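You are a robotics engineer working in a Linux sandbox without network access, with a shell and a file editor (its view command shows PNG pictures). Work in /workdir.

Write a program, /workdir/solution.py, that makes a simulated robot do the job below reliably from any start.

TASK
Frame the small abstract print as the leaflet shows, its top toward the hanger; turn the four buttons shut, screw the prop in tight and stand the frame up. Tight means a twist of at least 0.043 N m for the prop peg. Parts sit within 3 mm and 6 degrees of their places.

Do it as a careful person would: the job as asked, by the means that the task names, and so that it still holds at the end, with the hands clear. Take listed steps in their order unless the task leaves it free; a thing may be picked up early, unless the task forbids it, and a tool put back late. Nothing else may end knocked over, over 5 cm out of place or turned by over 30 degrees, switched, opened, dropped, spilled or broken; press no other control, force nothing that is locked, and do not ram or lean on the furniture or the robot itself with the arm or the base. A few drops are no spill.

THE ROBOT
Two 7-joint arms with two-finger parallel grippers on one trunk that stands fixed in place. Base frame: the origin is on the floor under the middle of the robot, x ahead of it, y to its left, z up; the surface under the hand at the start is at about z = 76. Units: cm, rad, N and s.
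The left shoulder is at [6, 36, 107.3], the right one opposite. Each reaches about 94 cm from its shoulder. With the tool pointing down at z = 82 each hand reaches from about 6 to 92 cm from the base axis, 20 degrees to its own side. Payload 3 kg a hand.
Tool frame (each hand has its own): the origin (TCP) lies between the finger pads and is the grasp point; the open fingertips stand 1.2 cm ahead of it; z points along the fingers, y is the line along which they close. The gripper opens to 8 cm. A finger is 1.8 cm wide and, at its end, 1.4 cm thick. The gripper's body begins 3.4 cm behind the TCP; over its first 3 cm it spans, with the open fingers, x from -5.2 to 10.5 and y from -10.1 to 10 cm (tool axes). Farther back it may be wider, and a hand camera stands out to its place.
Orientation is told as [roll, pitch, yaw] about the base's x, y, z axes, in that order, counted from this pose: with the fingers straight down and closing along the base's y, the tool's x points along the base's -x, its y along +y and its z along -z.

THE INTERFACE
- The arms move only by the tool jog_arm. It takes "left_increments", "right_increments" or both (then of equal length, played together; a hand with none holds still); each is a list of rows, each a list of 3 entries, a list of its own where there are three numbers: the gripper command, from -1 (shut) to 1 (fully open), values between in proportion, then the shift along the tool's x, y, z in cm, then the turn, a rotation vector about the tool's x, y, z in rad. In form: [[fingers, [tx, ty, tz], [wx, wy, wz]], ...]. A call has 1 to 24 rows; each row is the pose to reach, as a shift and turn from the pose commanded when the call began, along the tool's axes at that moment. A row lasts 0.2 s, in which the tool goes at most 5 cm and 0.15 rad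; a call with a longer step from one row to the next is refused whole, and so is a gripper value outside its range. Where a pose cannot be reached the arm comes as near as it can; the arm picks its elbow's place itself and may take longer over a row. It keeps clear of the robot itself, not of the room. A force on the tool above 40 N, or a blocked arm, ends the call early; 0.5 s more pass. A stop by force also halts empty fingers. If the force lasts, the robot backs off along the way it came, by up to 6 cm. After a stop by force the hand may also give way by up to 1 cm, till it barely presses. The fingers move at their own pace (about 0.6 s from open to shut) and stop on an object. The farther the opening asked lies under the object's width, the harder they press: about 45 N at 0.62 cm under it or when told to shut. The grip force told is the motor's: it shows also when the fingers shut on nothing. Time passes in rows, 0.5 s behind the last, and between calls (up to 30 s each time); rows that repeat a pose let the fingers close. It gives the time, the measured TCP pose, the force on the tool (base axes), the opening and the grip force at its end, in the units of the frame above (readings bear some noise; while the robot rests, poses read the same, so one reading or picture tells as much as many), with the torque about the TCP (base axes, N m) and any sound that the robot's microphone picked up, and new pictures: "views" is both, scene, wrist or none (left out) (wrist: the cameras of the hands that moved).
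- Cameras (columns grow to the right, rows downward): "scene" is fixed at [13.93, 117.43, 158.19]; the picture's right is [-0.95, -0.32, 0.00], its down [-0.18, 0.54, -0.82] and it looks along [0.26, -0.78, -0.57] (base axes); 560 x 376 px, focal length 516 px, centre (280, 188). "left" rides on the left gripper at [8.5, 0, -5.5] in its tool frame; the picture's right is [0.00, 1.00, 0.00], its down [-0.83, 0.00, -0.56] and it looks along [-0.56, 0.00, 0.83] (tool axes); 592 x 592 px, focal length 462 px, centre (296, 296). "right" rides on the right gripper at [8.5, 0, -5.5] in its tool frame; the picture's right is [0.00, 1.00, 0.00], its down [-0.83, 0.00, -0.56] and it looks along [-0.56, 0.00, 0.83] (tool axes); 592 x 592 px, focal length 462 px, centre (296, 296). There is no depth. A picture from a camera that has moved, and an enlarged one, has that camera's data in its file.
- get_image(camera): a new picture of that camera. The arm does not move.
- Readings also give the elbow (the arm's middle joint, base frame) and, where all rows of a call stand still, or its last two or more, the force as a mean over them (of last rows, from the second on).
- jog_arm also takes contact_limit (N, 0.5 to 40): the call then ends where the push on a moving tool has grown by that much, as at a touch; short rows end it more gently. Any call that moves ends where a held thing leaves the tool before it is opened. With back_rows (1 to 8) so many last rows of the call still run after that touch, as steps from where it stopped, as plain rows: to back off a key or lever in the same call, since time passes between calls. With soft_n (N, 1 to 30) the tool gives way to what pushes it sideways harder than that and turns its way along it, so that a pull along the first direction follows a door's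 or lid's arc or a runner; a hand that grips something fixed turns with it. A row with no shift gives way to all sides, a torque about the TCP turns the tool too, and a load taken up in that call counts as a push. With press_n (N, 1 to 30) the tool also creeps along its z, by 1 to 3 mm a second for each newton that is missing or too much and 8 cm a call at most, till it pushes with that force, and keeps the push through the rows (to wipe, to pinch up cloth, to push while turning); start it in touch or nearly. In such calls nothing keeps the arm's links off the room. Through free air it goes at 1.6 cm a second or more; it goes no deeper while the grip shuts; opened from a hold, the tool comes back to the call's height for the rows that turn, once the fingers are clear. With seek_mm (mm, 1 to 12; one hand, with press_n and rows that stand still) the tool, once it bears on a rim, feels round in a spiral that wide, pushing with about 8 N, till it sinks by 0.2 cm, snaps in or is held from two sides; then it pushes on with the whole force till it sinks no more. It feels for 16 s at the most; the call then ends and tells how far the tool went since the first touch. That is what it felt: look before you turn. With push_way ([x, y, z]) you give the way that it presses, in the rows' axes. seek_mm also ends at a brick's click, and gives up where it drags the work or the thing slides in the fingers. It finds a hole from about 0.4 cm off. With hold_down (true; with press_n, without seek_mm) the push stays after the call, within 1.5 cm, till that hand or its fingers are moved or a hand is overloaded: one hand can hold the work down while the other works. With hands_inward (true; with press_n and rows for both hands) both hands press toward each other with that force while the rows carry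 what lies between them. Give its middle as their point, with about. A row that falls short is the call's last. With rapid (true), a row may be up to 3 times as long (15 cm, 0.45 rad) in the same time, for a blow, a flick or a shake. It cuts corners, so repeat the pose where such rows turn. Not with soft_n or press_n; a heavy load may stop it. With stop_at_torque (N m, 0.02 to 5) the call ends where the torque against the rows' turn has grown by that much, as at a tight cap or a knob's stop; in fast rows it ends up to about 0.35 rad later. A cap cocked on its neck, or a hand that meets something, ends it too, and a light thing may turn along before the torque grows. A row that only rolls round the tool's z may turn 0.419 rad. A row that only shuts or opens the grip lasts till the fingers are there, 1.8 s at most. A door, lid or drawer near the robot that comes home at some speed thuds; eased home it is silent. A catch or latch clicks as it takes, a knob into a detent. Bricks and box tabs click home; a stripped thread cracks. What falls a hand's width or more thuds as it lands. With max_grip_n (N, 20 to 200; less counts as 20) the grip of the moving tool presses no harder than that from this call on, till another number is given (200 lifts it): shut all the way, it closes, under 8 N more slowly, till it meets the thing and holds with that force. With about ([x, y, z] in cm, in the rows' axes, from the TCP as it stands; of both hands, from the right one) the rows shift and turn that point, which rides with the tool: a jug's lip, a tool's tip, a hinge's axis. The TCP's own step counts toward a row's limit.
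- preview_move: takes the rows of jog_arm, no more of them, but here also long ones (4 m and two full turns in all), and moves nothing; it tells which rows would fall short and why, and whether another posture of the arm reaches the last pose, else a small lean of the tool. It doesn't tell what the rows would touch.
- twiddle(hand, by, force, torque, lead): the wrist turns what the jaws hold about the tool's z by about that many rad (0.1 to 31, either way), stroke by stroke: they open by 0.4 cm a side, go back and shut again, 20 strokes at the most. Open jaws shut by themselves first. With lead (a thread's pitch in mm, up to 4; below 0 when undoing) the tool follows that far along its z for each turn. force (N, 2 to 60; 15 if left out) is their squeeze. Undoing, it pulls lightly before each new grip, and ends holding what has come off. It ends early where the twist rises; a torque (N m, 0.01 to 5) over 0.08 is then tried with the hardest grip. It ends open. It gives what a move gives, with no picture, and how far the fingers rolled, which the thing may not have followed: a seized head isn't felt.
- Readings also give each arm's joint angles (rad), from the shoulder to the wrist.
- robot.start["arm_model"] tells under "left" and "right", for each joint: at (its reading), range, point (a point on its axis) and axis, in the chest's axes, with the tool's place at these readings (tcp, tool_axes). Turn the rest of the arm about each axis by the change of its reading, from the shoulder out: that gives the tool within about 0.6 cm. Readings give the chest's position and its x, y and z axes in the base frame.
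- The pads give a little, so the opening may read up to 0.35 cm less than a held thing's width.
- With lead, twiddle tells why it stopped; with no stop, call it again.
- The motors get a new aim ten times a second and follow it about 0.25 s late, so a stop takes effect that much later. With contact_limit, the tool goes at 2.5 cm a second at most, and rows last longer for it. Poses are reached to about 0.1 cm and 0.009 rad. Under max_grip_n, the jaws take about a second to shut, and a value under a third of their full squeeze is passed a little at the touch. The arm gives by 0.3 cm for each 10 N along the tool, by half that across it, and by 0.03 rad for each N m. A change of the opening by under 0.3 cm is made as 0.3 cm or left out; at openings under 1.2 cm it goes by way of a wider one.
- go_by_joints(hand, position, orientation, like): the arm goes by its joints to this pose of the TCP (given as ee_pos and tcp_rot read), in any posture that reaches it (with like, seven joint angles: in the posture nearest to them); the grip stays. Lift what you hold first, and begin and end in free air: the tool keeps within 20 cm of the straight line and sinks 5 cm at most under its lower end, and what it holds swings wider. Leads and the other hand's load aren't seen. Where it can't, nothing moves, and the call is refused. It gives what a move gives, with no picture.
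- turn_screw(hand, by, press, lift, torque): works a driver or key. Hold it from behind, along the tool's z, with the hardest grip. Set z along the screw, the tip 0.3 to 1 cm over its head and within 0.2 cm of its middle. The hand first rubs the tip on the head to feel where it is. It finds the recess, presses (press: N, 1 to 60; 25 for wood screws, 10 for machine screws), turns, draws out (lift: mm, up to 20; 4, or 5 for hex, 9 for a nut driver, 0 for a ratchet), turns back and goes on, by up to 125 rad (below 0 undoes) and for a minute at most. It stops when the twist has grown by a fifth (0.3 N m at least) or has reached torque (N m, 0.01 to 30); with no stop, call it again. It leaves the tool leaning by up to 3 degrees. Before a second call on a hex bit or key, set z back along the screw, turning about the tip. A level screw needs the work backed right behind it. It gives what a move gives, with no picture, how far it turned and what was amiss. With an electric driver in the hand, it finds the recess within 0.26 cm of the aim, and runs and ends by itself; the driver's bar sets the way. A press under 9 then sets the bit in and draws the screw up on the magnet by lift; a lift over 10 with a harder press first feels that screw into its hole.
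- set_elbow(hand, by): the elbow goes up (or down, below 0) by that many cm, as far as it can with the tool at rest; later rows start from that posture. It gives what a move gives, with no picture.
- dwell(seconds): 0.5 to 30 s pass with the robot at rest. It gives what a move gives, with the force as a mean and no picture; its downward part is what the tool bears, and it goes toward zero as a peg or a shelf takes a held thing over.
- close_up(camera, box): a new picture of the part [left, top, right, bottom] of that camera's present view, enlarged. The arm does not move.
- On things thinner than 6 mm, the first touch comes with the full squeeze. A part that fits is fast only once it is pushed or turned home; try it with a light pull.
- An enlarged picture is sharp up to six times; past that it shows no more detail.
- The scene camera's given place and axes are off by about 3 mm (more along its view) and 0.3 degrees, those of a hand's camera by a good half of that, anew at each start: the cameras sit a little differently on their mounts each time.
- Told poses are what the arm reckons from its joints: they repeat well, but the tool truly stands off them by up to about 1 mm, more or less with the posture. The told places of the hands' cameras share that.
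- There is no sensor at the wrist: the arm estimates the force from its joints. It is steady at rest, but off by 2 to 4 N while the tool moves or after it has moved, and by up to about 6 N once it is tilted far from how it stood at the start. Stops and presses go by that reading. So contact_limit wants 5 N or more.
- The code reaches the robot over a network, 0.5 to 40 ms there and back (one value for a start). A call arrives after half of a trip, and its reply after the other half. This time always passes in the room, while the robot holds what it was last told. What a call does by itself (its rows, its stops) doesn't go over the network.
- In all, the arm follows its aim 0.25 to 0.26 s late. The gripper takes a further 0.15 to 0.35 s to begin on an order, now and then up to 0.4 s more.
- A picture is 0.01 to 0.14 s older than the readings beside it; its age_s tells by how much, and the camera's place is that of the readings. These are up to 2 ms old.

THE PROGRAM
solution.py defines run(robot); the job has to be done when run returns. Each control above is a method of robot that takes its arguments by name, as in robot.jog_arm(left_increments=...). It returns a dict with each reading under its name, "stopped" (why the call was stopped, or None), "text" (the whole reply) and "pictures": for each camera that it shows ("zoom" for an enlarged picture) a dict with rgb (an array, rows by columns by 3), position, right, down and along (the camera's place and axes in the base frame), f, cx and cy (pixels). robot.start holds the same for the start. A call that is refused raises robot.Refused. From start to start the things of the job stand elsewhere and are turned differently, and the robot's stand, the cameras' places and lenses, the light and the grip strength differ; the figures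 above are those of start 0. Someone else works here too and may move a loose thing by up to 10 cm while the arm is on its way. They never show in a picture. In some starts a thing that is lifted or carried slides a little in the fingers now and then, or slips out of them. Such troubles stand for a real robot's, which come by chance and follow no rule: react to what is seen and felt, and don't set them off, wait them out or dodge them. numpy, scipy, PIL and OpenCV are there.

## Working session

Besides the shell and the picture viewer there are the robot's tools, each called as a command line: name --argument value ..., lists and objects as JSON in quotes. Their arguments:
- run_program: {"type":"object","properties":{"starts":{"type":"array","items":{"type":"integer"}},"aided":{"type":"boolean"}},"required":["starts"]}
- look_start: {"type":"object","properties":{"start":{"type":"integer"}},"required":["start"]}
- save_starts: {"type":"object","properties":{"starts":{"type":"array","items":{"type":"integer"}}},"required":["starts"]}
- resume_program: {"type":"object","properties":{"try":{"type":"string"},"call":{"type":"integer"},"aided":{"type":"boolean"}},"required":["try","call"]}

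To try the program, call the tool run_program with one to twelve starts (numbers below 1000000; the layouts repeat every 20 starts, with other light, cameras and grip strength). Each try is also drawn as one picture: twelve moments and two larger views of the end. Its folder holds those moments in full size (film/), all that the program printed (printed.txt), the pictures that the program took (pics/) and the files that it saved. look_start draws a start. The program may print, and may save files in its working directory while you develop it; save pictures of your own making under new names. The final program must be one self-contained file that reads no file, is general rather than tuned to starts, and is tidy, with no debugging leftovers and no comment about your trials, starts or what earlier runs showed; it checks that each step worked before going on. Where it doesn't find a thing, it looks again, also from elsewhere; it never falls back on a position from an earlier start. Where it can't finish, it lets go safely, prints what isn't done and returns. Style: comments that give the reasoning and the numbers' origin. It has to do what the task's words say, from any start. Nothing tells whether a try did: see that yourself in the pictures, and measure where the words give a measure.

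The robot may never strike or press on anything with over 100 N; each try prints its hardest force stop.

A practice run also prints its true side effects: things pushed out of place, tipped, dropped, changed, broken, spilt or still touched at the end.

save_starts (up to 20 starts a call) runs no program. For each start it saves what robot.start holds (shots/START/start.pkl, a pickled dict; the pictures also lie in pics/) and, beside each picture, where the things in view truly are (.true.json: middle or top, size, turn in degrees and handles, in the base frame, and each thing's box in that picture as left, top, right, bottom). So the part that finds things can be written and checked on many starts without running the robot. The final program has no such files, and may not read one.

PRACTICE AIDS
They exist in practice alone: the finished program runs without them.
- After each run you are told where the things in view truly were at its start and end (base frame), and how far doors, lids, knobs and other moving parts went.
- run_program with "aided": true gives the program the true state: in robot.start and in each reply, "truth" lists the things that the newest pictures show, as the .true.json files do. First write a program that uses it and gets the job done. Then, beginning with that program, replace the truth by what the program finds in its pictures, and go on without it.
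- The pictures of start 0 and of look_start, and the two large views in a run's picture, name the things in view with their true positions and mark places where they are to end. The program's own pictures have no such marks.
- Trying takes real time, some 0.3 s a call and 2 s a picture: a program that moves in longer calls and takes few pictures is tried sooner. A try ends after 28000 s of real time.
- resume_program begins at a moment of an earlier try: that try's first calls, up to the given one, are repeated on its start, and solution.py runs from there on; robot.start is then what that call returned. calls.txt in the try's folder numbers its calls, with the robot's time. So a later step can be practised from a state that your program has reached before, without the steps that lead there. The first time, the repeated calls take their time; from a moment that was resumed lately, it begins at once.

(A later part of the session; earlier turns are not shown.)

```bash
cd /workdir; sed -n 1,380p src/c_steps.py
```

```text
# ---------------------------------------------------------------- handling
# Pane and print are wider than the jaws open, so they are pinched by their faces at the edge that overhangs the
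# rails. The gripper's body reaches 10 cm to the side, 3.4 cm behind the TCP. With the TCP 3.2 cm over the table,
# the fingers have to point down by 54 degrees for the body to clear it; any steeper, the pinch slips more easily.
PINCH_PITCH = deg(56)
BITE = 1.15           # so much of the 1.75 cm pad gets under a plate before the finger meets the board
DRAWN = 0.7           # the plate is first drawn out so far over the board's end; at this pitch, half of that adds to the bite
BODY_CORNER = np.array([0, PLATE[1] + 9.5, 0])   # where the body then comes lowest, from the plate's middle
BODY_ROOM = 3.2       # it is 2 cm to either side there, and the rest is margin
CARRY_TILT = deg(42)  # the flattest tilt at which the body clears the table while a plate's low edge is in the frame
HANDOVER = deg(40)    # the frame's roll at which the body of a hand on its raised rail is well clear of the table
STANDING = deg(108)   # the frame's pitch 1 degree before the peg, 3.3 cm from its bottom edge, meets the table
NEAREST = 37          # x at which a hand with a plate still passes in front of its own shoulder
REACH = 78            # from the shoulder, with the fingers pointing down at the table and the arm not yet stretched
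SEARCH = 12           # somebody may have moved a thing by up to 10 cm


def under_edge(edge, inward, pitch, opening, overlap, camera):
    """The tool pose, pitched down toward `inward`, whose lower pad bears on `edge` at `overlap` from its tip.

    Of the two such poses, it is the one with the hand's camera toward `camera`.
    """
    z = inward * math.cos(pitch) - Z * math.sin(pitch)
    x = np.cross(Z, inward)
    x *= np.sign(x @ camera)
    up = inward * math.sin(pitch) + Z * math.cos(pitch)
    return Pose(edge + up * opening / 2 + z * (overlap - TIP), np.array([x, np.cross(z, x), z]).T)


def slant_gap(slant, overlap):
    """The opening at which one pad is on a plate's edge and the other's tip on its face."""
    return overlap * math.tan(slant) + THICK / math.cos(slant)


def from_above(hand, plate, y, depth):
    """The tool pose with the fingertips `depth` under the plate's face, at y on its cross line.

    The elbow does not fold enough for a wrist under 32 cm from the shoulder, so for a nearer plate the hand
    leans out by up to 15 degrees, which dips the tips' corners by 2 mm, and goes up to 1.5 cm farther along
    the plate. Any farther, a finger would come down on a button when the plate is laid in.
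    """
    near = np.interp(hand.span(plate([0, y, 0])), [26, 34], [1, 0])
    return plate * Pose([1.5 * near, y, TIP - depth + 0.2 * near], turn(Y, deg(15) * near) @ DOWN)


def entering(frame, seat, tilt, gap, height):
    """A plate with its left side raised by tilt, its low edge `gap` from the rebate's right wall and `height` over seat."""
    return frame * Pose([0, gap - REBATE[1], seat + height], turn(X, tilt)) * Pose([0, PLATE[1], THICK])


def raised(foot, pitch, roll):
    """The frame with its bottom left corner on the table at foot, its right side raised by roll and its top by pitch."""
    heel = Z * FRAME_DEPTH * max(-math.cos(pitch), 0)    # past upright it stands on its back edge
    return foot * Pose(heel, turn(Y, pitch) @ turn(X, -roll)) * Pose(-CORNER)


class Job:
    """The steps of the job. `held` is always a part's pose in the axes of the tool that holds it."""

    def __init__(self, robot):
        self.cell = Cell(robot)
        self.left, self.right = self.cell.left, self.cell.right
        self.frame = None      # as last seen
        self.places = {}       # the plates on their rails, as last seen
        self.bench = None      # x and y of the free place between the two boards
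        self.laid = 0          # plates in the frame

    @property
    def seat(self):
        """The height, from the frame's back, on which the next plate comes to lie."""
        return LEDGE + self.laid * THICK

    # ------------------------------------------------------------ the two hands
    def other(self, hand):
        return self.right if hand is self.left else self.left

    def hand_for(self, *points):
        """The hand that has all the points nearest to the middle of its reach, which runs from 26 cm to REACH."""
        return min((self.left, self.right), key=lambda hand: max(abs(hand.span(p) - (26 + REACH) / 2) for p in points))

    def home(self, hand):
        """High and out to the side, where the other hand does not meet it, and short of the tall things at the back."""
        return camera_pose([28, 50 * hand.side, TABLE + 48], [46, 50 * hand.side, TABLE])

    def unwind(self, hand):
        """Go back to the plain posture, elbow up and joints 3, 5 and 7 at zero, from which each joint has room to turn.

        The hand may swing 20 cm wide on the way, so the left one first leaves the side where the lamp hangs.
        """
        free = self.home(hand).shifted(Y * (-38 if hand is self.left else 14))
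        hand.move(free)
        hand.swing(free, [-0.5 * (hand is self.left), -0.6, 0, 2.3, 0, 1.6, 0])

    def park(self, hand):
        if not close(hand.aim, self.home(hand), 0.01, 0.01):
            self.unwind(hand)
            hand.move(self.home(hand))

    # ------------------------------------------------------------ looking
    def picture(self, hand):
        self.cell.rest()    # a picture is older than the camera's place that is told with it
        return View(self.cell.call("get_image", camera=hand.name)["pictures"][hand.name], hand.mount_error)

    def look(self, hand, eye, target, down=X):
        """A picture from eye. If the arm falls short of it, the picture from where it got to will serve."""
        hand.move(camera_pose(eye, target, down))
        return self.picture(hand)

    def look_down(self, hand, part, aside=(0, 0)):
        """A picture from 34 cm over the part, where a pixel is 0.7 mm, or from as near to there as the arm reaches well."""
        return self.look(hand, [np.clip(part.p[0] - 2 + aside[0], 28, 52), part.p[1] + aside[1], TABLE + 37], part.p)

    def find(self, hand, part, guess, reach=SEARCH):
        """Search for the part from 52 cm up, where the picture spans 70 cm, from one viewpoint after another."""
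        hand.asked = 8
        for dx, dy in ((0, 0), (-SEARCH, 0), (SEARCH, 0), (0, -SEARCH), (0, SEARCH)):
            target = guess.p + [dx, dy, 0]
            view = self.look(hand, [np.clip(target[0] - 20, 26, 45), target[1], TABLE + 52], target)
            pose, hits = fit_loosely(view, part.edges, search(view, part, guess, reach))
            if sound(hits) and hits.min() > 0.5:
                return flat(pose, guess.p[2])
        raise Trouble(f"the {part.name} is nowhere to be seen")

    def measure(self, hand, part, guess, look):
        """The part's exact pose in a picture that look(guess) takes; if it has gone from there, it is sought first."""
        for _ in range(3):
            view = look(guess)
            pose, hits = fit(view, part.edges, guess)
            if sound(hits):
                return pose, view
            if self.other(hand).asked > 0:    # an empty hand gets out of the picture
                self.park(self.other(hand))
            guess = self.find(hand, part, guess)
        raise Trouble(f"the {part.name} does not show clearly")

    def measure_plate(self, hand, part, aside=(0, 0)):
        self.places[part.name], _ = self.measure(hand, part, self.places[part.name], lambda at: self.look_down(hand, at, aside))
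        return self.places[part.name]

    def measure_frame(self, hand, look):
        frame, view = self.measure(hand, THE_FRAME if self.laid < 4 else THE_FULL_FRAME, self.frame, look)
        # The outline is the same from both ends, so the end with the hanger is carried over.
        self.frame = frame if abs(wrap(frame.yaw - self.frame.yaw)) < math.pi / 2 else frame * in_plane(0, 0, math.pi)
        return view

    def inspect_frame(self, hand):
        return self.measure_frame(hand, lambda frame: self.look_down(hand, frame))

    def watch_frame(self, hand):
        """Measure the frame from 18 cm to the hand's own side, where it can stay while the other hand works."""
        def look(frame):
            aside = frame.R[:, 1] * hand.side
            eye = frame.p + aside * 18 + Z * 33
            return self.look(hand, [min(eye[0], 62), *eye[1:]], frame.p + Z * 4, aside)
        return self.measure_frame(hand, look)

    def calibrate(self, hand):
        """Look at the frame from above and from three sides. The camera's error turns with the hand; the frame does not."""
        self.frame = self.find(hand, THE_FRAME, self.frame)
        views = [self.look_down(hand, self.frame)]
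        for yaw in (80, 0, -80)[::hand.side]:
            way = turn(Z, deg(yaw)) @ X
            views.append(self.look(hand, self.frame.p - way * 17 + Z * 31, self.frame.p, way))
        hand.mount_error, self.frame = fit_mount(views, self.frame)
        self.park(hand)

    def survey(self):
        """The frame lies between two boards: pane and mount on its left; print, backing and peg on its right."""
        self.park(self.right)
        self.park(self.left)
        # The first search covers all that both hands reach: 28 cm each way from the middle of it.
        self.frame = self.find(self.left, THE_FRAME, level(52, 10, TABLE + FRAME_DEPTH, 0), 28)
        self.park(self.left)
        # The nearer plate of each board is some 20 cm to the side of the frame, and the two boards are abreast.
        x, y = self.frame.p[:2]
        picture = self.find(self.right, THE_PRINT, level(x - 7, y - 21, ON_RAILS, 0), SEARCH + 2)
        self.park(self.right)
        mount = self.find(self.left, THE_MOUNT, level(picture.p[0], y + 19, ON_RAILS, 0))
        self.park(self.left)
        self.places = {THE_PANE.name: mount * in_plane(0, PAIR, 0), THE_MOUNT.name: mount,
                       THE_PRINT.name: picture, THE_BACKING.name: picture * in_plane(0, -PAIR, 0)}
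        self.bench = np.array([picture.p[0], (picture.p[1] + mount.p[1]) / 2])
        self.calibrate(self.right)
        self.calibrate(self.left)

    # ------------------------------------------------------------ the frame
    def place_frame(self):
        """Lay the frame between the boards, hanger toward the robot, far enough back to leave room to pinch the print."""
        hand, corner = self.left, self.places[THE_PRINT.name](BODY_CORNER)
        # Reach is short back there, so the last 1.2 cm of that room are made by drawing the print forward.
        goal = level(corner[0] + FRAME[0] + BODY_ROOM - 1.2, self.bench[1], TABLE + FRAME_DEPTH, 0)
        for _ in range(4):
            view = self.inspect_frame(hand)
            top, bottom = (view.coolness(self.frame, [end * (FRAME[0] + REBATE[0]) / 2, 0, 0], [0.25, 1.5]) for end in (-1, 1))
            if bottom < top:    # the hanger is brass
                self.frame = self.frame * in_plane(0, 0, math.pi)
            if close(self.frame, goal, 1.0, deg(4)):
                return
            self.move_frame(hand, goal)
        raise Trouble("the frame could not be laid in place")

    def move_frame(self, hand, goal):
        """Carry the frame by its near rail, 3 mm over the table. To turn round it has to rise over the boards' rails."""
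        end = min((-1, 1), key=lambda s: self.frame([s, 0, 0])[0])
        half_turn = end == 1
        rail = self.frame([end * (FRAME[0] + REBATE[0]) / 2, 0, self.seat + 0.2 + TIP])
        grip = tool_down(rail, wrap(self.frame.yaw, math.pi) + hand.side * math.pi / 2 * (1 if half_turn else -1))
        hand.asked = 3.0
        hand.go(grip.shifted(Z * 8), grip.shifted(Z * 2))
        if hand.take(grip, FRAME[0] - REBATE[0], 12):
            held, start = grip.inv() * self.frame, self.frame.shifted(Z * (4.5 if half_turn else 0.3))
            # A half turn goes clockwise, the way in which the wrist has room.
            angle = wrap(goal.yaw - self.frame.yaw + math.pi / 2 * half_turn) - math.pi / 2 * half_turn
            path = [start.turned(Z, angle * s, start.p).shifted((goal.p - self.frame.p) * s) * held.inv()
                    for s in np.linspace(0, 1, 31 if half_turn else 11)]
            if not (hand.move(path[0], step=1.5) or hand.follow(path)):
                hand.move(goal.shifted(Z * 0.4) * held.inv(), step=0.6)
                hand.move(goal.shifted(Z * 0.05) * held.inv(), step=0.08)    # slowly, so that it does not knock
            self.frame = flat(hand.pose * held, goal.p[2])
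        hand.jaws(3)
        hand.go(hand.aim.shifted(Z * 10))

    def pull_frame(self):
        """Draw the frame forward, with the fingertips behind its near rail, to where it will have room to stand."""
        x, y = self.bench
        # The right hand brings backing and peg, so it has to reach the boss. Under x = 35 the elbows fold too tightly.
        goal = max(min(x, self.right.farthest(y, REACH - 2) - BOSS), x - 7, 35)
        for _ in range(3):
            if self.frame.p[0] < goal + 1.5:
                return
            # The fingers, 1.8 cm wide, go down 4 mm clear of the rail.
            hook = tool_down(self.frame([0.9 + 0.4 - REBATE[0], 0, self.seat + TIP]), self.frame.yaw)
            way = X * (goal - self.frame.p[0])
            hand = self.hand_for(hook.p, hook.p + way)
            self.park(self.other(hand))
            hand.asked = 8
            hand.go(hook.shifted(Z * 8), hook.shifted(Z * 0.7))
            hand.land(hook.shifted(-Z * 0.1))
            hand.move(hand.aim.shifted(way - X * 0.4), step=1)
            hand.go(hand.aim.shifted(X * 0.2 + Z * 10))
            self.frame = self.frame.shifted(way)
            self.inspect_frame(hand)
        raise Trouble("the frame could not be drawn forward")

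    # ------------------------------------------------------------ taking a plate by its edge
    def draw(self, hand, plate, way):
        """Slide the plate over its rails with both fingertips on its face. Aimed 1.5 mm low, they press with 5 N."""
        touch = from_above(hand, plate, 0, 0.15)
        hand.asked = 6    # the tips then stay between the rails' ends
        if not (hand.move(touch.shifted(Z * 8), touch.shifted(Z * 0.8)) or hand.land(touch)):
            hand.move(touch.shifted(way), step=0.3)
        hand.go(hand.aim.shifted(Z * 8))

    def pinch_up(self, hand, plate, overlap, camera):
        """Close on the plate's left edge from aslant, one pad under it, and raise that edge till the pads lie flat."""
        inward = -plate.R[:, 1]
        edge = plate([0, PLATE[1], -THICK])
        up = inward * math.sin(PINCH_PITCH) + Z * math.cos(PINCH_PITCH)
        gap = slant_gap(PINCH_PITCH, overlap)
        # Of 7 mm to spare, 5.5 are under the plate: the upper tip has to land first, or the lower pad shoves the plate away.
        hand.asked = gap + 0.7
        start = under_edge(edge - up * 0.55, inward, PINCH_PITCH, hand.asked, overlap, camera)
        back = -start.R[:, 2]
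        if camera @ X > 0:
            # The wrist has the room to turn half round only clockwise, and to turn back only with joint 5 near zero.
            hand.go(tool_down(start.p + Z * 18, -math.pi / 2))
            hand.swing(start.shifted(back * 3 + Z * 8), [-0.2, 0.7, 0.9, 2.6, 0, -0.1, -2.6])
        hand.go(start.shifted(back * 3 + Z * 8), start.shifted(back * 3))
        if hand.follow([start.shifted(back * d) for d in (2, 1.2, 0.6, 0.2, 0)], contact_limit=12):
            return False
        hand.jaws(0, max_grip_n=HARD)
        if hand.read("opening") < gap / 2:
            return False
        radius = PLATE[1] + RAIL_END    # the plate tips about the rails' far ends

        def rolled(s):
            tilt, pitch = CARRY_TILT * s, PINCH_PITCH + (CARRY_TILT - PINCH_PITCH) * s
            at = edge + radius * (Z * math.sin(tilt) + inward * (1 - math.cos(tilt)))
            return under_edge(at, inward, pitch, slant_gap(pitch - tilt, overlap), overlap, camera)
        if not hand.follow([rolled(s) for s in np.linspace(0, 1, 21)[1:]]):
            hand.move(hand.aim.shifted(Z * 5), step=1.5)
        return hand.holds(THICK)

    def pick_by_edge(self, part, aside, camera):
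        """Pinch the plate at the middle of its left edge, once it has been drawn to where there is room. Returns the bite."""
        hand, first = self.left, None
        for attempt in range(1, 17):
            self.unwind(hand)
            plate = self.measure_plate(hand, part, aside)
            if first is None or not close(plate, first, 5, deg(20)):    # farther than a failed pinch can shove it
                first = plate
            # The gripper's body has to clear the frame, and the lower finger the board's end.
            # Every fourth round the plate is tried where it lies.
            x, y, _ = self.frame.inv()(plate(BODY_CORNER))
            forward = np.clip(x + FRAME[0] + BODY_ROOM, 0, 3) if abs(y) < FRAME[1] + 8 else 0
            outward = DRAWN - first.inv()(plate.p)[1]
            bite = BITE + np.clip(DRAWN - outward, 0, DRAWN) / 2
            if attempt % 4 and (forward > 0.6 or not -0.4 < outward < 0.3):
                way = plate.R @ [-forward, outward, 0]
                self.draw(hand, plate, way)
                self.places[part.name] = plate.shifted(way)
            elif self.pinch_up(hand, plate, bite, camera):
                return bite
            else:
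                hand.jaws(3)
                hand.go(hand.aim.shifted(-hand.aim.R[:, 2] * 3))
                hand.go(tool_down(hand.aim.p + Z * 10, -math.pi / 2 * (camera @ X > 0)))
        raise Trouble(f"the {part.name} could not be picked up")

    def turn_over(self, hand):
        """Roll the plate half round. With the fingers pointing down the wrist has the room for that."""
        x, y = hand.aim.p[:2]
        over = turn(hand.aim.R[:, 2], math.pi) @ hand.aim.R
        hand.go(tool_down([x, y, TABLE + 26], -math.pi / 2))    # the plate hangs 13 cm down, and the peg stands 9 cm high
        self.unwind(hand)
        hand.go(Pose([max(x, NEAREST + 3), self.frame.p[1] + 10, TABLE + 30], over))

    # ------------------------------------------------------------ putting a plate in
    def in_hand(self, hand, model, held):
        """How the plate lies in the hand, as the other hand sees it."""
        watcher = self.other(hand)
        for _ in range(3):
            view, found = self.picture(watcher), []
            for reach in (0.25, 0.8, 2):    # the smaller the slide, the likelier
                plate, hits = fit(view, model, hand.pose * held, reach, deg(5) * reach, PINCHED, held.inv().p)
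                # The gripper hides up to half of a plate, and the pane shows only against the table. A piece of
                # an end and a long side place it. Had it slid farther than the pads are long, it would be gone.
                end, side = hits[:-2].max(), hits[-2:].max()
                if end >= 0.3 and side >= 0.5 and np.linalg.norm((plate * held.inv()).p - hand.pose.p) < 1.5:
                    found.append((hits.mean() - 0.1 * reach, hand.pose.inv() * plate))
            if found:
                return max(found, key=lambda candidate: candidate[0])[1], view
            watcher.move(watcher.aim.shifted([3, 2 * watcher.side, 0]))
        raise Trouble("the plate does not show in the hand")

    def line_up(self, hand, model, place, held):
        """Bring the plate to the place, within half of its 1 mm of play lengthwise and at its corners.

        The arm sticks on tiny moves, so it corrects by coming anew from above; and the plate may slide between
        the pads at any time, so each round ends with a look. The last rounds allow all of the play. Returns how
        the plate rides on the aim, or None if it has not come to its place or the frame has left its own.
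        """
        bias = in_plane(0, 0, 0)
        for slack in (1, 1, 1, 1, 1.5, 2):
            aim = place * bias * held.inv()
            hand.go(aim.shifted(Z * 1.5), aim, step=1)
            lag = place.inv() * hand.pose * held
            bias = in_plane(-0.6 * lag.p[0], 0, -0.6 * lag.yaw) * bias    # only part of the arm's lag repeats
            held, view = self.in_hand(hand, model, held)
            miss = place.inv() * hand.pose * held
            along = max(abs(miss.p[0]), abs(miss(-Y * PLATE[1])[0]))    # shift and turn add up at the low edge, which goes in first
            if along < 0.045 * slack and abs(miss.yaw) < deg(0.35) * slack and np.linalg.norm(miss.p[1:]) < 0.25:
                return hand.aim.inv() * place * Pose([0, *miss.p[1:]]) if still_there(view, self.frame) else None
        return None

    def offer_up(self, hand, model, tilt, held, check=None):
        """Carry the tilted plate to 5 mm over the frame's back, under the other hand's eye. Returns how it rides on the aim.

        Its low edge keeps 5 mm from the rebate's right wall, so that only its place lengthwise has to be exact.
        """
        start = hand.aim
        for _ in range(3):
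            self.watch_frame(self.other(hand))
            high = entering(self.frame, self.seat, tilt, 0.5, 6) * held.inv()
            between = Pose([max(start.p[0], NEAREST), high.p[1], max(high.p[2], start.p[2])], high.R)
            hand.go(between, high)
            held, view = self.in_hand(hand, model, held)
            if check:
                check(view, hand.pose * held)
            if still_there(view, self.frame):
                riding = self.line_up(hand, model, entering(self.frame, self.seat, tilt, 0.45, 0.5 - self.seat), held)
                if riding:
                    return riding
            hand.go(high, between, start)
        raise Trouble("the plate could not be lined up with the frame")

    def lay_in(self, model, overlap, check=None):
        """Set the pinched plate's low edge in the rebate, let it down on the lower finger, and draw that out."""
```

```bash
cd /workdir; sed -n 380,740p src/c_steps.py; cat dev/b.sh; ls dev | head -100
```

```text
        """Set the pinched plate's low edge in the rebate, let it down on the lower finger, and draw that out."""
        hand, seat, tilted = self.left, self.seat, Pose([0, 0, 0], turn(X, CARRY_TILT))
        held = under_edge(tilted([0, PLATE[1], -THICK]), -Y, CARRY_TILT, THICK, overlap, -X).inv() * tilted
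        held = self.offer_up(hand, model, CARRY_TILT, held, check)
        hand.move(*[entering(self.frame, seat, CARRY_TILT, gap, 0.1) * held.inv() for gap in (0.45, 0.2)], step=0.3)
        hand.jaws(1.5)
        inward = -self.frame.R[:, 1]
        along, overlap = self.frame.inv()(hand.aim.p)[0], TIP - held([0, PLATE[1], -THICK])[2]

        def lowered(tilt, pitch, opening, overlap):
            edge = entering(self.frame, seat, tilt, THICK * math.sin(tilt), 0)([along, PLATE[1], -THICK])
            return under_edge(edge, inward, pitch, opening, overlap, -X)
        # The hand steepens, to keep its body off the table, and opens, to keep the upper finger off the plate. The steep
        # pad also urges the plate against the far wall. It ends with the 1.35 cm thick finger 2.5 mm over the frame.
        end_pitch, end_overlap = deg(70), 0.7
        end_tilt = math.asin((0.25 + 1.35 * math.cos(end_pitch) + end_overlap * math.sin(end_pitch) - seat) / (2 * PLATE[1]))
        stages = np.linspace([CARRY_TILT - deg(3), CARRY_TILT, 1.5, overlap], [end_tilt, end_pitch, 9.5, end_overlap], 17)[1:]
        stages[:, 2] = np.minimum(stages[:, 2], 5.5)
        hand.follow([lowered(*stage) for stage in stages], stages[:, 2])
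        hand.move(hand.aim.shifted(-inward * 1.0), step=0.15)
        hand.go(hand.aim.shifted(Z * 4))

    def feel(self, hand, x):
        """How far over its seat the top plate lies at x, felt with the open fingertips near its two sides."""
        seat = self.seat
        touch = tool_down(self.frame([x, 0, seat + TIP]), self.frame.yaw)
        hand.asked = 7.6    # the tips then come down on the mount's border, not in its window
        across = Pose([*hand.aim.p[:2], touch.p[2] + 2.5 - seat], hand.aim.R)
        hand.go(across, touch.shifted(Z * (2 - seat)), touch.shifted(Z * (0.6 - seat)))
        # It goes down in steps of 1 mm, then of half that, and 1 mm past the seat at the most: 3 N on the pane.
        heights = np.r_[np.arange(0.5 - seat, 0.2, -0.1), np.arange(0.2, -0.11, -0.05)]
        hand.follow([touch.shifted(Z * z) for z in heights], contact_limit=6)
        return hand.pose.p[2] - touch.p[2]

    def settle(self, hand, part):
        """Check that the plate lies flat on its seat. One that has caught on the rim is 3 mm or more high, and is rubbed in."""
        self.laid += 1
        for _ in range(4):
            ends = min(4.5, hand.farthest(self.frame.p[1], REACH) - self.frame.p[0]), -4.5    # short of the boss
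            bottom, top = (self.feel(hand, x) for x in ends)
            seated = max(bottom, top) < 0.18
            if not seated:
                # It is rubbed toward the wall at which it went in, 1 cm away from its higher end, and to and fro.
                # Aimed 2 mm low, the tips press with 7 N, and they do not follow the plate when it sinks in.
                away = math.copysign(1, top - bottom)
                rub = (0, 0), (0, -0.6), (away, -0.6), (away, 0.3), (away, -0.2)
                hand.move(*[hand.pose.shifted(self.frame.R @ [dx, dy, -0.2]) for dx, dy in rub], step=0.15)
            hand.go(hand.aim.shifted(Z * 10))
            if seated:
                return
            # The frame may also have shifted, so that a finger has felt its rail.
            self.park(self.other(hand))
            self.inspect_frame(hand)
        raise Trouble(f"the {part.name} does not lie flat in the frame")

    # ------------------------------------------------------------ the four plates
    def put_pane(self):
        # It is looked at from the front right, which keeps the hand away from the tall things behind it.
        bite = self.pick_by_edge(THE_PANE, (-12, -12), -X)
        self.lay_in(cool_edges, bite)
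        self.settle(self.left, THE_PANE)

    def put_mount(self):
        """The mount is held across its border, one finger through the window, and lightly, since it is card."""
        hand, seat, tilt = self.left, self.seat, deg(9)
        border = PLATE[1] - WINDOW[1]
        self.unwind(hand)
        for _ in range(3):
            mount = self.measure_plate(hand, THE_MOUNT)
            grip = from_above(hand, mount, PLATE[1] - border / 2, THICK + 0.25)    # the tips 2.5 mm under the card
            hand.asked = 3.2
            hand.go(grip.shifted(Z * 8), grip.shifted(Z * 1.5))
            hand.take(grip, border, 8, LIGHT)
            hand.move(grip.shifted(Z * 6), step=1.5)
            if hand.holds(border):
                break
        else:
            raise Trouble("the window mount could not be picked up")
        held = self.offer_up(hand, mount_edges, tilt, grip.inv() * mount)
        # The low edge goes in and up to the wall; then the held one comes down till the outer finger is 2 mm over the frame.
        low = math.asin((0.45 - seat) / (2 * PLATE[1]))
        stages = (tilt, 0.4, 0.1), (tilt, 0.05, 0.1), (low, 0, 0.05)
        hand.move(*[entering(self.frame, seat, *stage) * held.inv() for stage in stages], step=0.25)
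        hand.jaws(3.2)
        hand.go(hand.aim.shifted(Z * 3))
        self.settle(hand, THE_MOUNT)

    def put_print(self):
        """The print lies face up with its top away from the robot: a half roll brings it face down, top to the hanger."""
        self.park(self.right)
        bite = self.pick_by_edge(THE_PRINT, (0, 8), X)
        self.turn_over(self.left)
        self.lay_in(plain_edges, bite, check_arrow)
        self.settle(self.left, THE_PRINT)

    def put_backing(self):
        """The backing is held by its boss, so it can be laid right down."""
        hand, seat, tilt = self.right, self.seat, deg(5)
        self.park(self.left)
        self.watch_frame(hand)
        self.pull_frame()
        self.park(self.left)
        for _ in range(3):
            backing = self.measure_plate(hand, THE_BACKING)
            grip = tool_down(backing([BOSS, 0, TIP + 0.25]), backing.yaw)
            hand.asked = 4
            hand.go(grip.shifted(Z * 9), grip.shifted(Z * 1.5))
            hand.take(grip, 2 * BOSS_RADIUS, 8)
            hand.move(grip.shifted(Z * 5), step=1.5)
            if hand.holds(2 * BOSS_RADIUS):
                break
        else:
            raise Trouble("the backing could not be picked up")
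        held = self.offer_up(hand, backing_edges, tilt, grip.inv() * backing)
        # The low edge goes in, nudges the wall to be sure of it, backs off, and the plate is pressed flat.
        stages = (tilt, 0.4, 0), (tilt, -0.05, 0), (tilt, 0.05, 0), (0, 0.05, -0.1)
        hand.move(*[entering(self.frame, seat, *stage) * held.inv() for stage in stages], step=0.2)
        hand.jaws(4)
        hand.go(hand.aim.shifted(Z * 3))
        self.settle(hand, THE_BACKING)

    # ------------------------------------------------------------ the buttons
    def turn_buttons(self):
        """A quarter turn brings a button from along its rail to square across it. Each is checked against the frame's heading."""
        buttons = [np.array([*BUTTON * [end, side], 0]) for side in (-1, 1) for end in (1, -1)]
        hand = self.hand_for(*self.frame(buttons))
        self.park(self.right)
        self.park(self.left)
        self.inspect_frame(hand)
        for button in buttons:
            angle = 0.0
            for _ in range(3):
                heading = self.turn_button(hand, button, angle)
                self.inspect_frame(hand)
                angle = angle if heading is None else wrap(heading - self.frame.yaw)
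                if angle > deg(90 - 3):    # half of the task's tolerance
                    break
            else:
                raise Trouble("a button could not be turned shut")
        self.park(hand)

    def turn_button(self, hand, button, angle):
        """Turn the button by its tab from angle to square across the rail. Returns the tab's heading, if it was held."""
        pivot, yaw = self.frame(button), self.frame.yaw + angle
        back = -math.pi if hand is self.left else 0    # the left wrist has little room anticlockwise
        # The tips stay 5.5 mm over the frame, above the button's flat foot.
        grip = tool_down(pivot - turn(Z, yaw) @ X * TAB * np.sign(button[1]) + Z * (0.55 + TIP), yaw + back)
        between = tool_down(grip.p + Z * 12, yaw + back / 2)
        hand.asked = 2.0
        hand.go(between, grip.shifted(Z * 4), grip.shifted(Z * 1.2))
        heading = None
        if hand.take(grip, THICK, 10):
            # The button is stiff enough to swing the frame, so the frame is pressed on the table through it. The arm
            # gives 3 mm for 10 N; most of the push is made that way first, so that press_n does not overshoot.
            pushed = grip.shifted(-Z * 0.4)
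            hand.move(pushed, step=0.2)
            # The pads and the wrist give by 2 degrees.
            hand.follow([pushed] * 3 + [pushed.turned(Z, a, pivot) for a in np.linspace(0, deg(92) - angle, 14)], press_n=18)
            hand.aim = hand.pose
            heading = Pose(pivot, hand.pose.R @ DOWN).yaw - back
        # The push is taken back before the fingers open.
        hand.follow([hand.aim.shifted(Z * 0.7)] * 4, [hand.asked] * 3 + [2.0])
        hand.go(hand.aim.shifted(Z * 4), between)
        return heading

    # ------------------------------------------------------------ the peg
    def pick_peg(self, hand):
        """Take the peg by its top. The jaws centre it one way, so the camera looks along that way, to see the other."""
        foot = np.array([*self.places[THE_BACKING.name](PEG_PLACE)[:2], PEG_FOOT])
        hand.asked = 8
        # Close looks to take it alternate with wide ones to find it again.
        for reach, distance in ((3, 1), (SEARCH, 2), (3, 1), (SEARCH, 2.5), (3, 1)):
            view = self.look(hand, foot + [0, -11 * distance, PEG_LENGTH + 14 * distance], foot + Z * 5, Y)
            peg, share = find_peg(view, foot, reach)
            if share < 0.8:
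                continue
            foot[:2] = peg.p[:2]
            if distance > 1:
                continue
            grip = Pose(peg(Z * (PEG_LENGTH - 1)), turn(Y, math.asin(peg.R[0, 2])) @ DOWN)
            up = -grip.R[:, 2]
            hand.asked = 4
            hand.go(grip.shifted(up * 6), grip.shifted(up * 2.5))
            hand.take(grip, 2 * PEG_RADIUS, 8)
            hand.follow([grip.shifted(up * d) for d in (0.25, 0.5, 0.75, 1, 2, 3, 4, 5, 6, 7)])    # slowly, lest it bind
            if hand.holds(2 * PEG_RADIUS):
                return Pose(Z * (PEG_LENGTH - 1), DOWN)
            hand.asked = 8
        raise Trouble("the peg could not be picked up")

    def peg_miss(self, held):
        """The way from the peg's tip to the hole. Each camera sees both, and gives the part of it across its view."""
        boss, rows, sizes = Pose(self.frame([BOSS, 0, BOSS_TOP])), [], []
        for hand in (self.left, self.right):
            view = self.picture(hand)
            hole, rim = fit(view, boss_edges, boss, 0.6, 0, ROUND)
            peg, shank = fit(view, shank_edges, self.right.pose * held, 0.6, 0, GRIPPED)
            if rim.mean() < 0.5 or shank.mean() < 0.5:
                return None
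            rows.append(unit(np.cross(Z, view.camera.p - hole.p))[:2])
            sizes.append(rows[-1] @ (hole.p - peg.p)[:2])
        return np.r_[np.linalg.solve(rows, sizes), 0]

    def enter_peg(self, hand, held):
        """Line the peg up 1.2 cm over the boss and set it in the hole's mouth. Returns whether it is there."""
        self.watch_frame(self.left)
        # Turned by 15 degrees, the gripper's wide body does not hide the peg from the left camera.
        over = Pose(self.frame([BOSS, 0, BOSS_HEIGHT + 1.2]), turn(Z, -deg(15))) * held.inv()
        hand.go(Pose([*over.p[:2], hand.aim.p[2]], over.R))
        # The mouth guides the tip in from 1.5 mm off; the first rounds ask for better than that.
        for allowed in np.linspace(0.06, 0.15, 8):
            hand.go(over.shifted(Z * 1.5), over, step=1)
            miss = self.peg_miss(held)
            if miss is not None and np.linalg.norm(miss) < allowed:
                hand.go(over.shifted(-Z * 1.0), step=0.3)
                hand.follow([hand.aim] * 8, press_n=7)
                hand.aim = hand.pose
                miss = self.peg_miss(held)
                # In the hole's mouth the tip stands 2 mm under the boss's top.
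                sunk = self.frame.inv()((hand.pose * held).p)[2] < BOSS_TOP - 0.08
                if sunk and (miss is None or np.linalg.norm(miss) < 0.25):
                    return True
            if miss is None:
                return False
            over = over.shifted(miss * 0.8)
        return False

    def screw_in_peg(self):
        hand = self.right
        held = self.pick_peg(hand)
        clear = hand.aim
        for _ in range(3):
            if self.enter_peg(hand, held):
                break
            hand.go(Pose([*hand.aim.p[:2], clear.p[2]], hand.aim.R), clear)
        else:
            raise Trouble("the peg did not find its hole")
        # The thread has a pitch of 1 mm and about four turns. 0.065 N m is half as much again as is asked.
        # It counts as tight when a fresh grip meets that twist within half a radian.
        for _ in range(5):
            reply = self.cell.call("twiddle", hand=hand.name, by=16, force=20, torque=0.065, lead=1.0)
            hand.aim, hand.asked = hand.pose, hand.read("opening")
            if reply["stopped"] and reply["fingers rolled"] < 0.5:
                break
        else:
            raise Trouble("the peg did not come tight")
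        hand.jaws(4)
        hand.go(hand.aim.shifted(Z * 8), step=2)
        self.park(hand)

    # ------------------------------------------------------------ standing the frame up
    def tip_up(self):
        """Roll the frame onto its left rail by the peg, till the right hand can take the other rail by its faces.

        Sideways, because the pads then lie square to the load and nothing twists the peg. Returns the frame's
        pose and the right hand's grip on it, or None with the frame laid down again.
        """
        left, right = self.left, self.right
        self.watch_frame(left)
        self.park(left)
        foot = level(*self.frame(CORNER)[:2], TABLE, self.frame.yaw)
        on_peg = Pose([BOSS, 0, PEG_TOP - 2.6], DOWN)    # as low as it goes with the peg's top clear of the gripper's body
        grip = self.frame * on_peg
        left.asked = 4
        left.go(grip.shifted(Z * 12), grip.shifted(Z * 4))
        if left.take(grip, 2 * PEG_RADIUS, 8):
            # Aimed 1 mm low, the left rail keeps to the table all along.
            arc = [raised(foot.shifted(-Z * 0.1 * s), 0, HANDOVER * s) * on_peg for s in np.linspace(0, 1, 17)]
            taken = not left.follow(arc[1:]) and self.take_rail(foot, on_peg)
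            if taken:
                return taken
            self.park(right)
            left.follow(arc[::-1])
        left.jaws(4)
        left.go(left.aim.shifted(Z * 12))
        return None

    def take_rail(self, foot, on_peg):
        """Held 2 cm from its top right corner, the frame has its weight right between the hand and its foot."""
        right = self.right
        on_rail = Pose([2 - FRAME[0], 0.6 - FRAME[1], -FRAME_DEPTH / 2], np.array([-X, Z, Y]).T)    # pads on the rail alone
        grip = raised(foot, 0, HANDOVER) * on_rail
        back = -grip.R[:, 2]
        right.asked = 8
        right.go(grip.shifted(back * 10 + Z * 8 + X * max(NEAREST + 3 - grip.p[0], 0)), grip.shifted(back * 7))
        # The peg gives a little between the pads, so the frame lags behind the hand; the picture tells by how much.
        lags = [Pose(on_peg.p, turn(X, lag)) * Pose(-on_peg.p) for lag in np.radians(np.arange(-3, 10, 0.5))]
        tilted, share = best_supported(self.picture(right), flank_edges, [self.left.pose * on_peg.inv() * lag for lag in lags])
        if share < 0.3:    # the fingers hide part of the rail, but not that much
            return None
        grip = tilted * on_rail
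        right.go(grip.shifted(back * 3))
        if right.take(grip, FRAME_DEPTH, 10):
            return tilted, on_rail
        right.jaws(8)
        right.go(grip.shifted(back * 7))
        return None

    def set_upright(self, tilted, on_rail):
        """Swing the frame up on its bottom left corner till it leans on the peg. Returns whether it is seen to stand."""
        left, right = self.left, self.right
        left.jaws(4)
        left.go(left.aim.shifted(-left.aim.R[:, 2] * 5))
        left.move(left.aim.shifted([-4, 6, 12]), self.home(left))
        x, y = tilted(CORNER)[:2]
        roll = math.acos(tilted.R[2, 2])
        # The peg has to end short of the leaflet, and the wrist, 7 cm beyond the foot and 36 to its right, within reach.
        end = min(x, self.bench[0] + 10, right.farthest(y - 36, REACH - 5) - 7)
        # The roll is gone by the time that the frame is 60 degrees up, and the foot then travels 2 mm over the table.
        path = [raised(level(x + (end - x) * s, y, TABLE + 0.2 * s, tilted.yaw * (1 - s)), STANDING * s, roll * max(1 - 1.8 * s, 0))
                for s in np.linspace(0, 1, 37)]
        right.follow([frame * on_rail for frame in path])
        right.move(right.aim.shifted(-Z * 0.2), step=0.1)
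        right.follow([right.aim] * 3, [2.6, 3.2, 8])    # slowly at first, so that it sinks back on the peg
        right.go(right.aim.shifted(-right.aim.R[:, 2] * 8), step=1.5)
        stands = [raised(level(end + d, y, TABLE, 0), STANDING + deg(1), 0) for d in np.arange(-1.5, 1.6, 0.15)]
        share = best_supported(self.picture(right), flank_edges, stands)[1]
        right.go(right.aim.shifted(Z * 10 - Y * 5))
        self.park(right)
        return share > 0.3

    def stand_up(self):
        for _ in range(4):
            taken = self.tip_up()
            if taken and self.set_upright(*taken):
                return
        raise Trouble("the frame could not be stood up")

    def let_go(self):
        """Set down whatever a hand holds, right where it is, and take the hands away."""
        for hand in (self.right, self.left):
            hand.aim = hand.pose
            if hand.loaded:
                hand.move(hand.aim.shifted(Z * (TABLE + 2 - hand.aim.p[2])), step=0.25, contact_limit=5)
                hand.jaws(hand.read("opening") + 1.5)
            hand.move(hand.aim.shifted(Z * max(TABLE + 30 - hand.aim.p[2], 0)), step=2)
            self.park(hand)


def run(robot):
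    job = Job(robot)
    steps = [("finding the parts", job.survey), ("laying the frame ready", job.place_frame), ("the pane", job.put_pane),
             ("the window mount", job.put_mount), ("the print", job.put_print), ("the backing", job.put_backing),
             ("the buttons", job.turn_buttons), ("the peg", job.screw_in_peg), ("standing the frame up", job.stand_up)]
    slips = 0
    while steps:
        try:
            steps[0][1]()
            steps.pop(0)
        except (Trouble, robot.Refused, ValueError) as trouble:    # a fit to a senseless picture raises ValueError
            job.let_go()
            slips += 1
            # After a slip the step begins anew, by looking for its part.
            if not isinstance(trouble, Lost) or slips > 3:
                print(f"Stopped: {trouble}. Not done: {', '.join(name for name, _ in steps)}.")
                return
    print("The print is framed and the frame stands.")
#!/bin/sh
# usage: b.sh [extra dev file]   (dev build);  b.sh final
cd /workdir
if [ "$1" = final ]; then cat src/*.py > solution.py
elif [ -n "$1" ]; then cat src/*.py dev/dbg.py dev/$1.py > solution.py
else cat src/*.py dev/dbg.py > solution.py; fi
python3 -m py_compile solution.py
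b.sh
base.py
catch.py
d1.py
d2.py
d20.py
d21.py
d22.py
d23.py
d3.py
d30.py
d31.py
d32.py
d33.py
d4.py
d5.py
d6.py
d7.py
d8.py
data.py
dbg.py
e1.py
e2.py
e3.py
e4.py
e5.py
ed.py
final_9e517e30.py
final_a9aee8af.py
ih.py
ih2.py
ih3.py
ih4.py
ih5.py
k30.py
k31.py
k32.py
k33.py
kin.py
knock.py
last.sh
lay.png
layouts.pkl
lint.py
m.png
meas.py
mont.py
ov.py
pc.py
pinchstat.py
ps2.py
pv.py
sl.py
sm.sh
src_ctx10a
src_ctx10b
src_ctx3
src_ctx4
src_ctx5
src_ctx6
src_ctx7
src_ctx8
src_ctx9a
t1.py
t2.py
t3.py
t4.py
t5.py
t6.py
v1.py
```

```bash
cd /workdir; ls; ls -d */ | head; d=$(find . -maxdepth 3 -name '078_start109' | head -1); echo $d; ls $d $d/pics | head -80; tail -30 $d/calls.txt | cut -c1-250; cat dev/dbg.py; cat dev/catch.py
```

```text
__pycache__
all_truth.txt
dev
pics
runs
shots
solution.py
src
start0
__pycache__/
dev/
pics/
runs/
shots/
src/
start0/
./runs/078_start109
./runs/078_start109:
calls.txt
film
film.png
pics
printed.txt
solution.py

./runs/078_start109/pics:
000_left.json
000_left.png
000_right.json
000_right.png
000_scene.json
000_scene.png
011_left.json
011_left.png
018_right.json
018_right.png
026_left.json
026_left.png
033_right.json
033_right.png
037_right.json
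037_right.png
040_right.json
040_right.png
044_right.json
044_right.png
047_right.json
047_right.png
055_left.json
055_left.png
058_left.json
058_left.png
062_left.json
062_left.png
065_left.json
065_left.png
069_left.json
069_left.png
077_left.json
077_left.png
092_left.json
092_left.png
098_left.json
098_left.png
109_left.json
109_left.png
120_left.json
120_left.png
130_right.json
130_right.png
133_right.json
133_right.png
136_right.json
136_right.png
154_left.json
154_left.png
162_right.json
162_right.png
165_right.json
165_right.png
168_right.json
168_right.png
171_right.json
171_right.png
123 204.7 s jog_arm
124 206.2 s go_by_joints
125 208.4 s jog_arm
126 209.5 s dwell
127 209.5 s get_image
128 211.7 s jog_arm
129 213.0 s jog_arm
130 214.3 s jog_arm
131 215.6 s jog_arm
132 216.3 s jog_arm
133 217.5 s dwell
134 217.5 s get_image
135 219.7 s jog_arm
136 220.8 s dwell
137 220.8 s get_image
138 221.3 s jog_arm
139 222.4 s dwell
140 222.4 s get_image
141 223.3 s jog_arm
142 224.4 s dwell
143 224.4 s get_image
144 225.3 s jog_arm
145 226.2 s jog_arm
146 229.3 s jog_arm
147 230.1 s go_by_joints
148 231.6 s jog_arm
149 234.1 s jog_arm
150 237.1 s jog_arm
151 238.2 s go_by_joints
152 240.7 s jog_arm


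# ---- dev only
import pickle, sys, traceback
np.set_printoptions(precision=2,suppress=True,linewidth=200)
TRUTH={}; LOG=open('log.txt','w',buffering=1); NC=[0]; QMAX={}
def log(*a): print(*a,file=LOG)
SHORT={'small photo frame':'frame','small pane':'pane','window mount':'mount','small abstract print':'print','small backing board':'backing','prop peg':'peg','pane board':'paneB','print board':'printB'}
_call=Cell.call
def _logged(self,name,**k):
    try: o=_call(self,name,**k)
    except Exception as e:
        log('   REFUSED',name,e); NOTE.append('REFUSED'); raise
    NC[0]+=1
    for l in o['text'].split('\n'):
        if any(w in l.lower() for w in ('sound','heard','thud','click','crack')): log('   ',l); NOTE.append('[%d %s]'%(NC[0],l[:60]))
    for t in o.get('truth',None) or []:
        old=TRUTH.get(t['name']); TRUTH[t['name']]=t
        if t['name'] in SHORT and (old is None or np.abs(np.subtract(old['centre'],t['centre'])).max()>0.15 or abs(old['yaw']-t['yaw'])>1):
            log('      T',SHORT[t['name']],t['centre'],t['yaw'],t['tilt'],t['foot_top_z'])
    f=sys._getframe(1); names=[]
    while f and len(names)<3:
        n=f.f_code.co_name
        if n not in('follow','move','go','take','jaws','_fl','w','look','picture','<lambda>','swing','run','_run'): names.append(n)
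        if n=='run': break
        f=f.f_back
    h=k.get('hand') or k.get('camera') or ('left' if 'left_increments' in k else 'right')
    if name=='dwell': pass
    elif name in('get_image','close_up'): log(NC[0],'pic',h,'<'.join(names))
    else:
        r=lambda key:o[h+'_'+key]
        log(NC[0],h[0],name[:3],'<'.join(names[:2]),np.array(r('ee_pos')),'F',np.array(r('ft_force')),'w',r('opening'),'q',np.round(r('joint angles'),1).tolist(),o.get('stopped') or '')
    if name=='twiddle': log('   ',[l for l in o['text'].split('\n') if not l.startswith(('left_','right_','chest','clock','picture'))])
    if o.get('stopped') and not set(names)&{'feel','screw_in_peg','enter_peg','trial'}: print(NC[0],'STOP',names[:2],o['stopped'][:80])
    return o
Cell.call=_logged
_follow=Hand.follow
def _fl(self,poses,*a,**k):
    r=_follow(self,poses,*a,**k)
    if r=='out of reach':
        t=self.cell.last['text']; m=[l for l in t.split('\n') if 'reach' in l or 'short' in l][:1]
        print(NC[0],'SHORT',self.name,poses[-1].p.round(1),self.pose.p.round(1),str(m)[55:200]); log('   SHORT',m)
    return r
Hand.follow=_fl
_fit=fit
def spy(owner,name,show):
    f=getattr(owner,name) if owner else globals()[name]
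    def w(*a,**k):
        r=f(*a,**k); show(r,*a); return r
    setattr(owner,name,w) if owner else globals().__setitem__(name,w)
def ps(p): return '%s %.2f'%(p.p,math.degrees(p.yaw))
spy(None,'fit',lambda r,v,m,g,*a: log('    fit',m.__name__,ps(r[0]),'d',(g.inv()*r[0]).p,np.degrees(rotvec((g.inv()*r[0]).R)),r[1]))
spy(None,'best_supported',lambda r,*a: (log('    sup',ps(r[0]),r[1]),NOTE.append('tilt %.0f/%.2f'%(math.degrees(math.acos(r[0].R[2,2])),r[1]))))
NOTE=[]
spy(Job,'feel',lambda r,*a: (log('    feel %.2f'%r),NOTE.append('%.2f'%r)))
spy(Job,'peg_miss',lambda r,*a: (log('    pegmiss',r),NOTE.append('pm%.2f'%np.linalg.norm(r) if r is not None else 'pmNONE')))
spy(Job,'draw',lambda r,s,h,p,w: NOTE.append('draw(%.1f %.1f)'%(w[0],w[1])))
spy(Job,'pinch_up',lambda r,*a: NOTE.append('pinch%.2f'%a[3]+('' if r else ' FAILED')))
spy(Job,'in_hand',lambda r,s,h,m,held: NOTE.append('ih(%.1f %.1f)'%tuple((held.inv()*r[0]).p[:2])) if np.abs((held.inv()*r[0]).p[:2]).max()>0.3 else None)
def _st(r,view,frame):
    p,h=_fit(view,full_frame_edges,frame,0); d=frame.inv()*p; log('    still',r,h,d.p,'%.2f'%math.degrees(d.yaw))
    if not r: NOTE.append('MOVED')
spy(None,'still_there',_st)
def _lu(r,self,hand,m,place,held):
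    if r is None: NOTE.append('NOLINEUP'); return
    d=(held.inv()*r); NOTE.append('slid(%.2f %.2f %.1f)'%(d.p[0],d.p[1],math.degrees(d.yaw)) if np.abs(d.p[:2]).max()>0.2 or abs(d.yaw)>0.015 else '')
spy(Job,'line_up',_lu)
spy(Job,'turn_button',lambda r,self,*a: NOTE.append('b%.0f'%math.degrees(self.frame.yaw)))
_run=run
def run(robot):
    try: _run(robot)
    except Exception: print(traceback.format_exc()[-900:])
    print(' '.join(NOTE))

# ---- dev: set each plate off lengthwise so that it catches on the rim; stop after the backing
_lu0=Job.line_up
def _off(self,hand,model,place,held):
    k=int(abs(self.cell.robot.start['right_ee_pos'][0])*100)
    s=(1 if (k>>self.laid)&1 else -1)*0.22
    r=_lu0(self,hand,model,place*in_plane(s,0,0),held)
    NOTE.append('|off%+.2f'%s)
    return None if r is None else r*in_plane(-s,0,0)
Job.line_up=_off
def _end(self): raise Trouble('end of test')
Job.turn_buttons=_end
```

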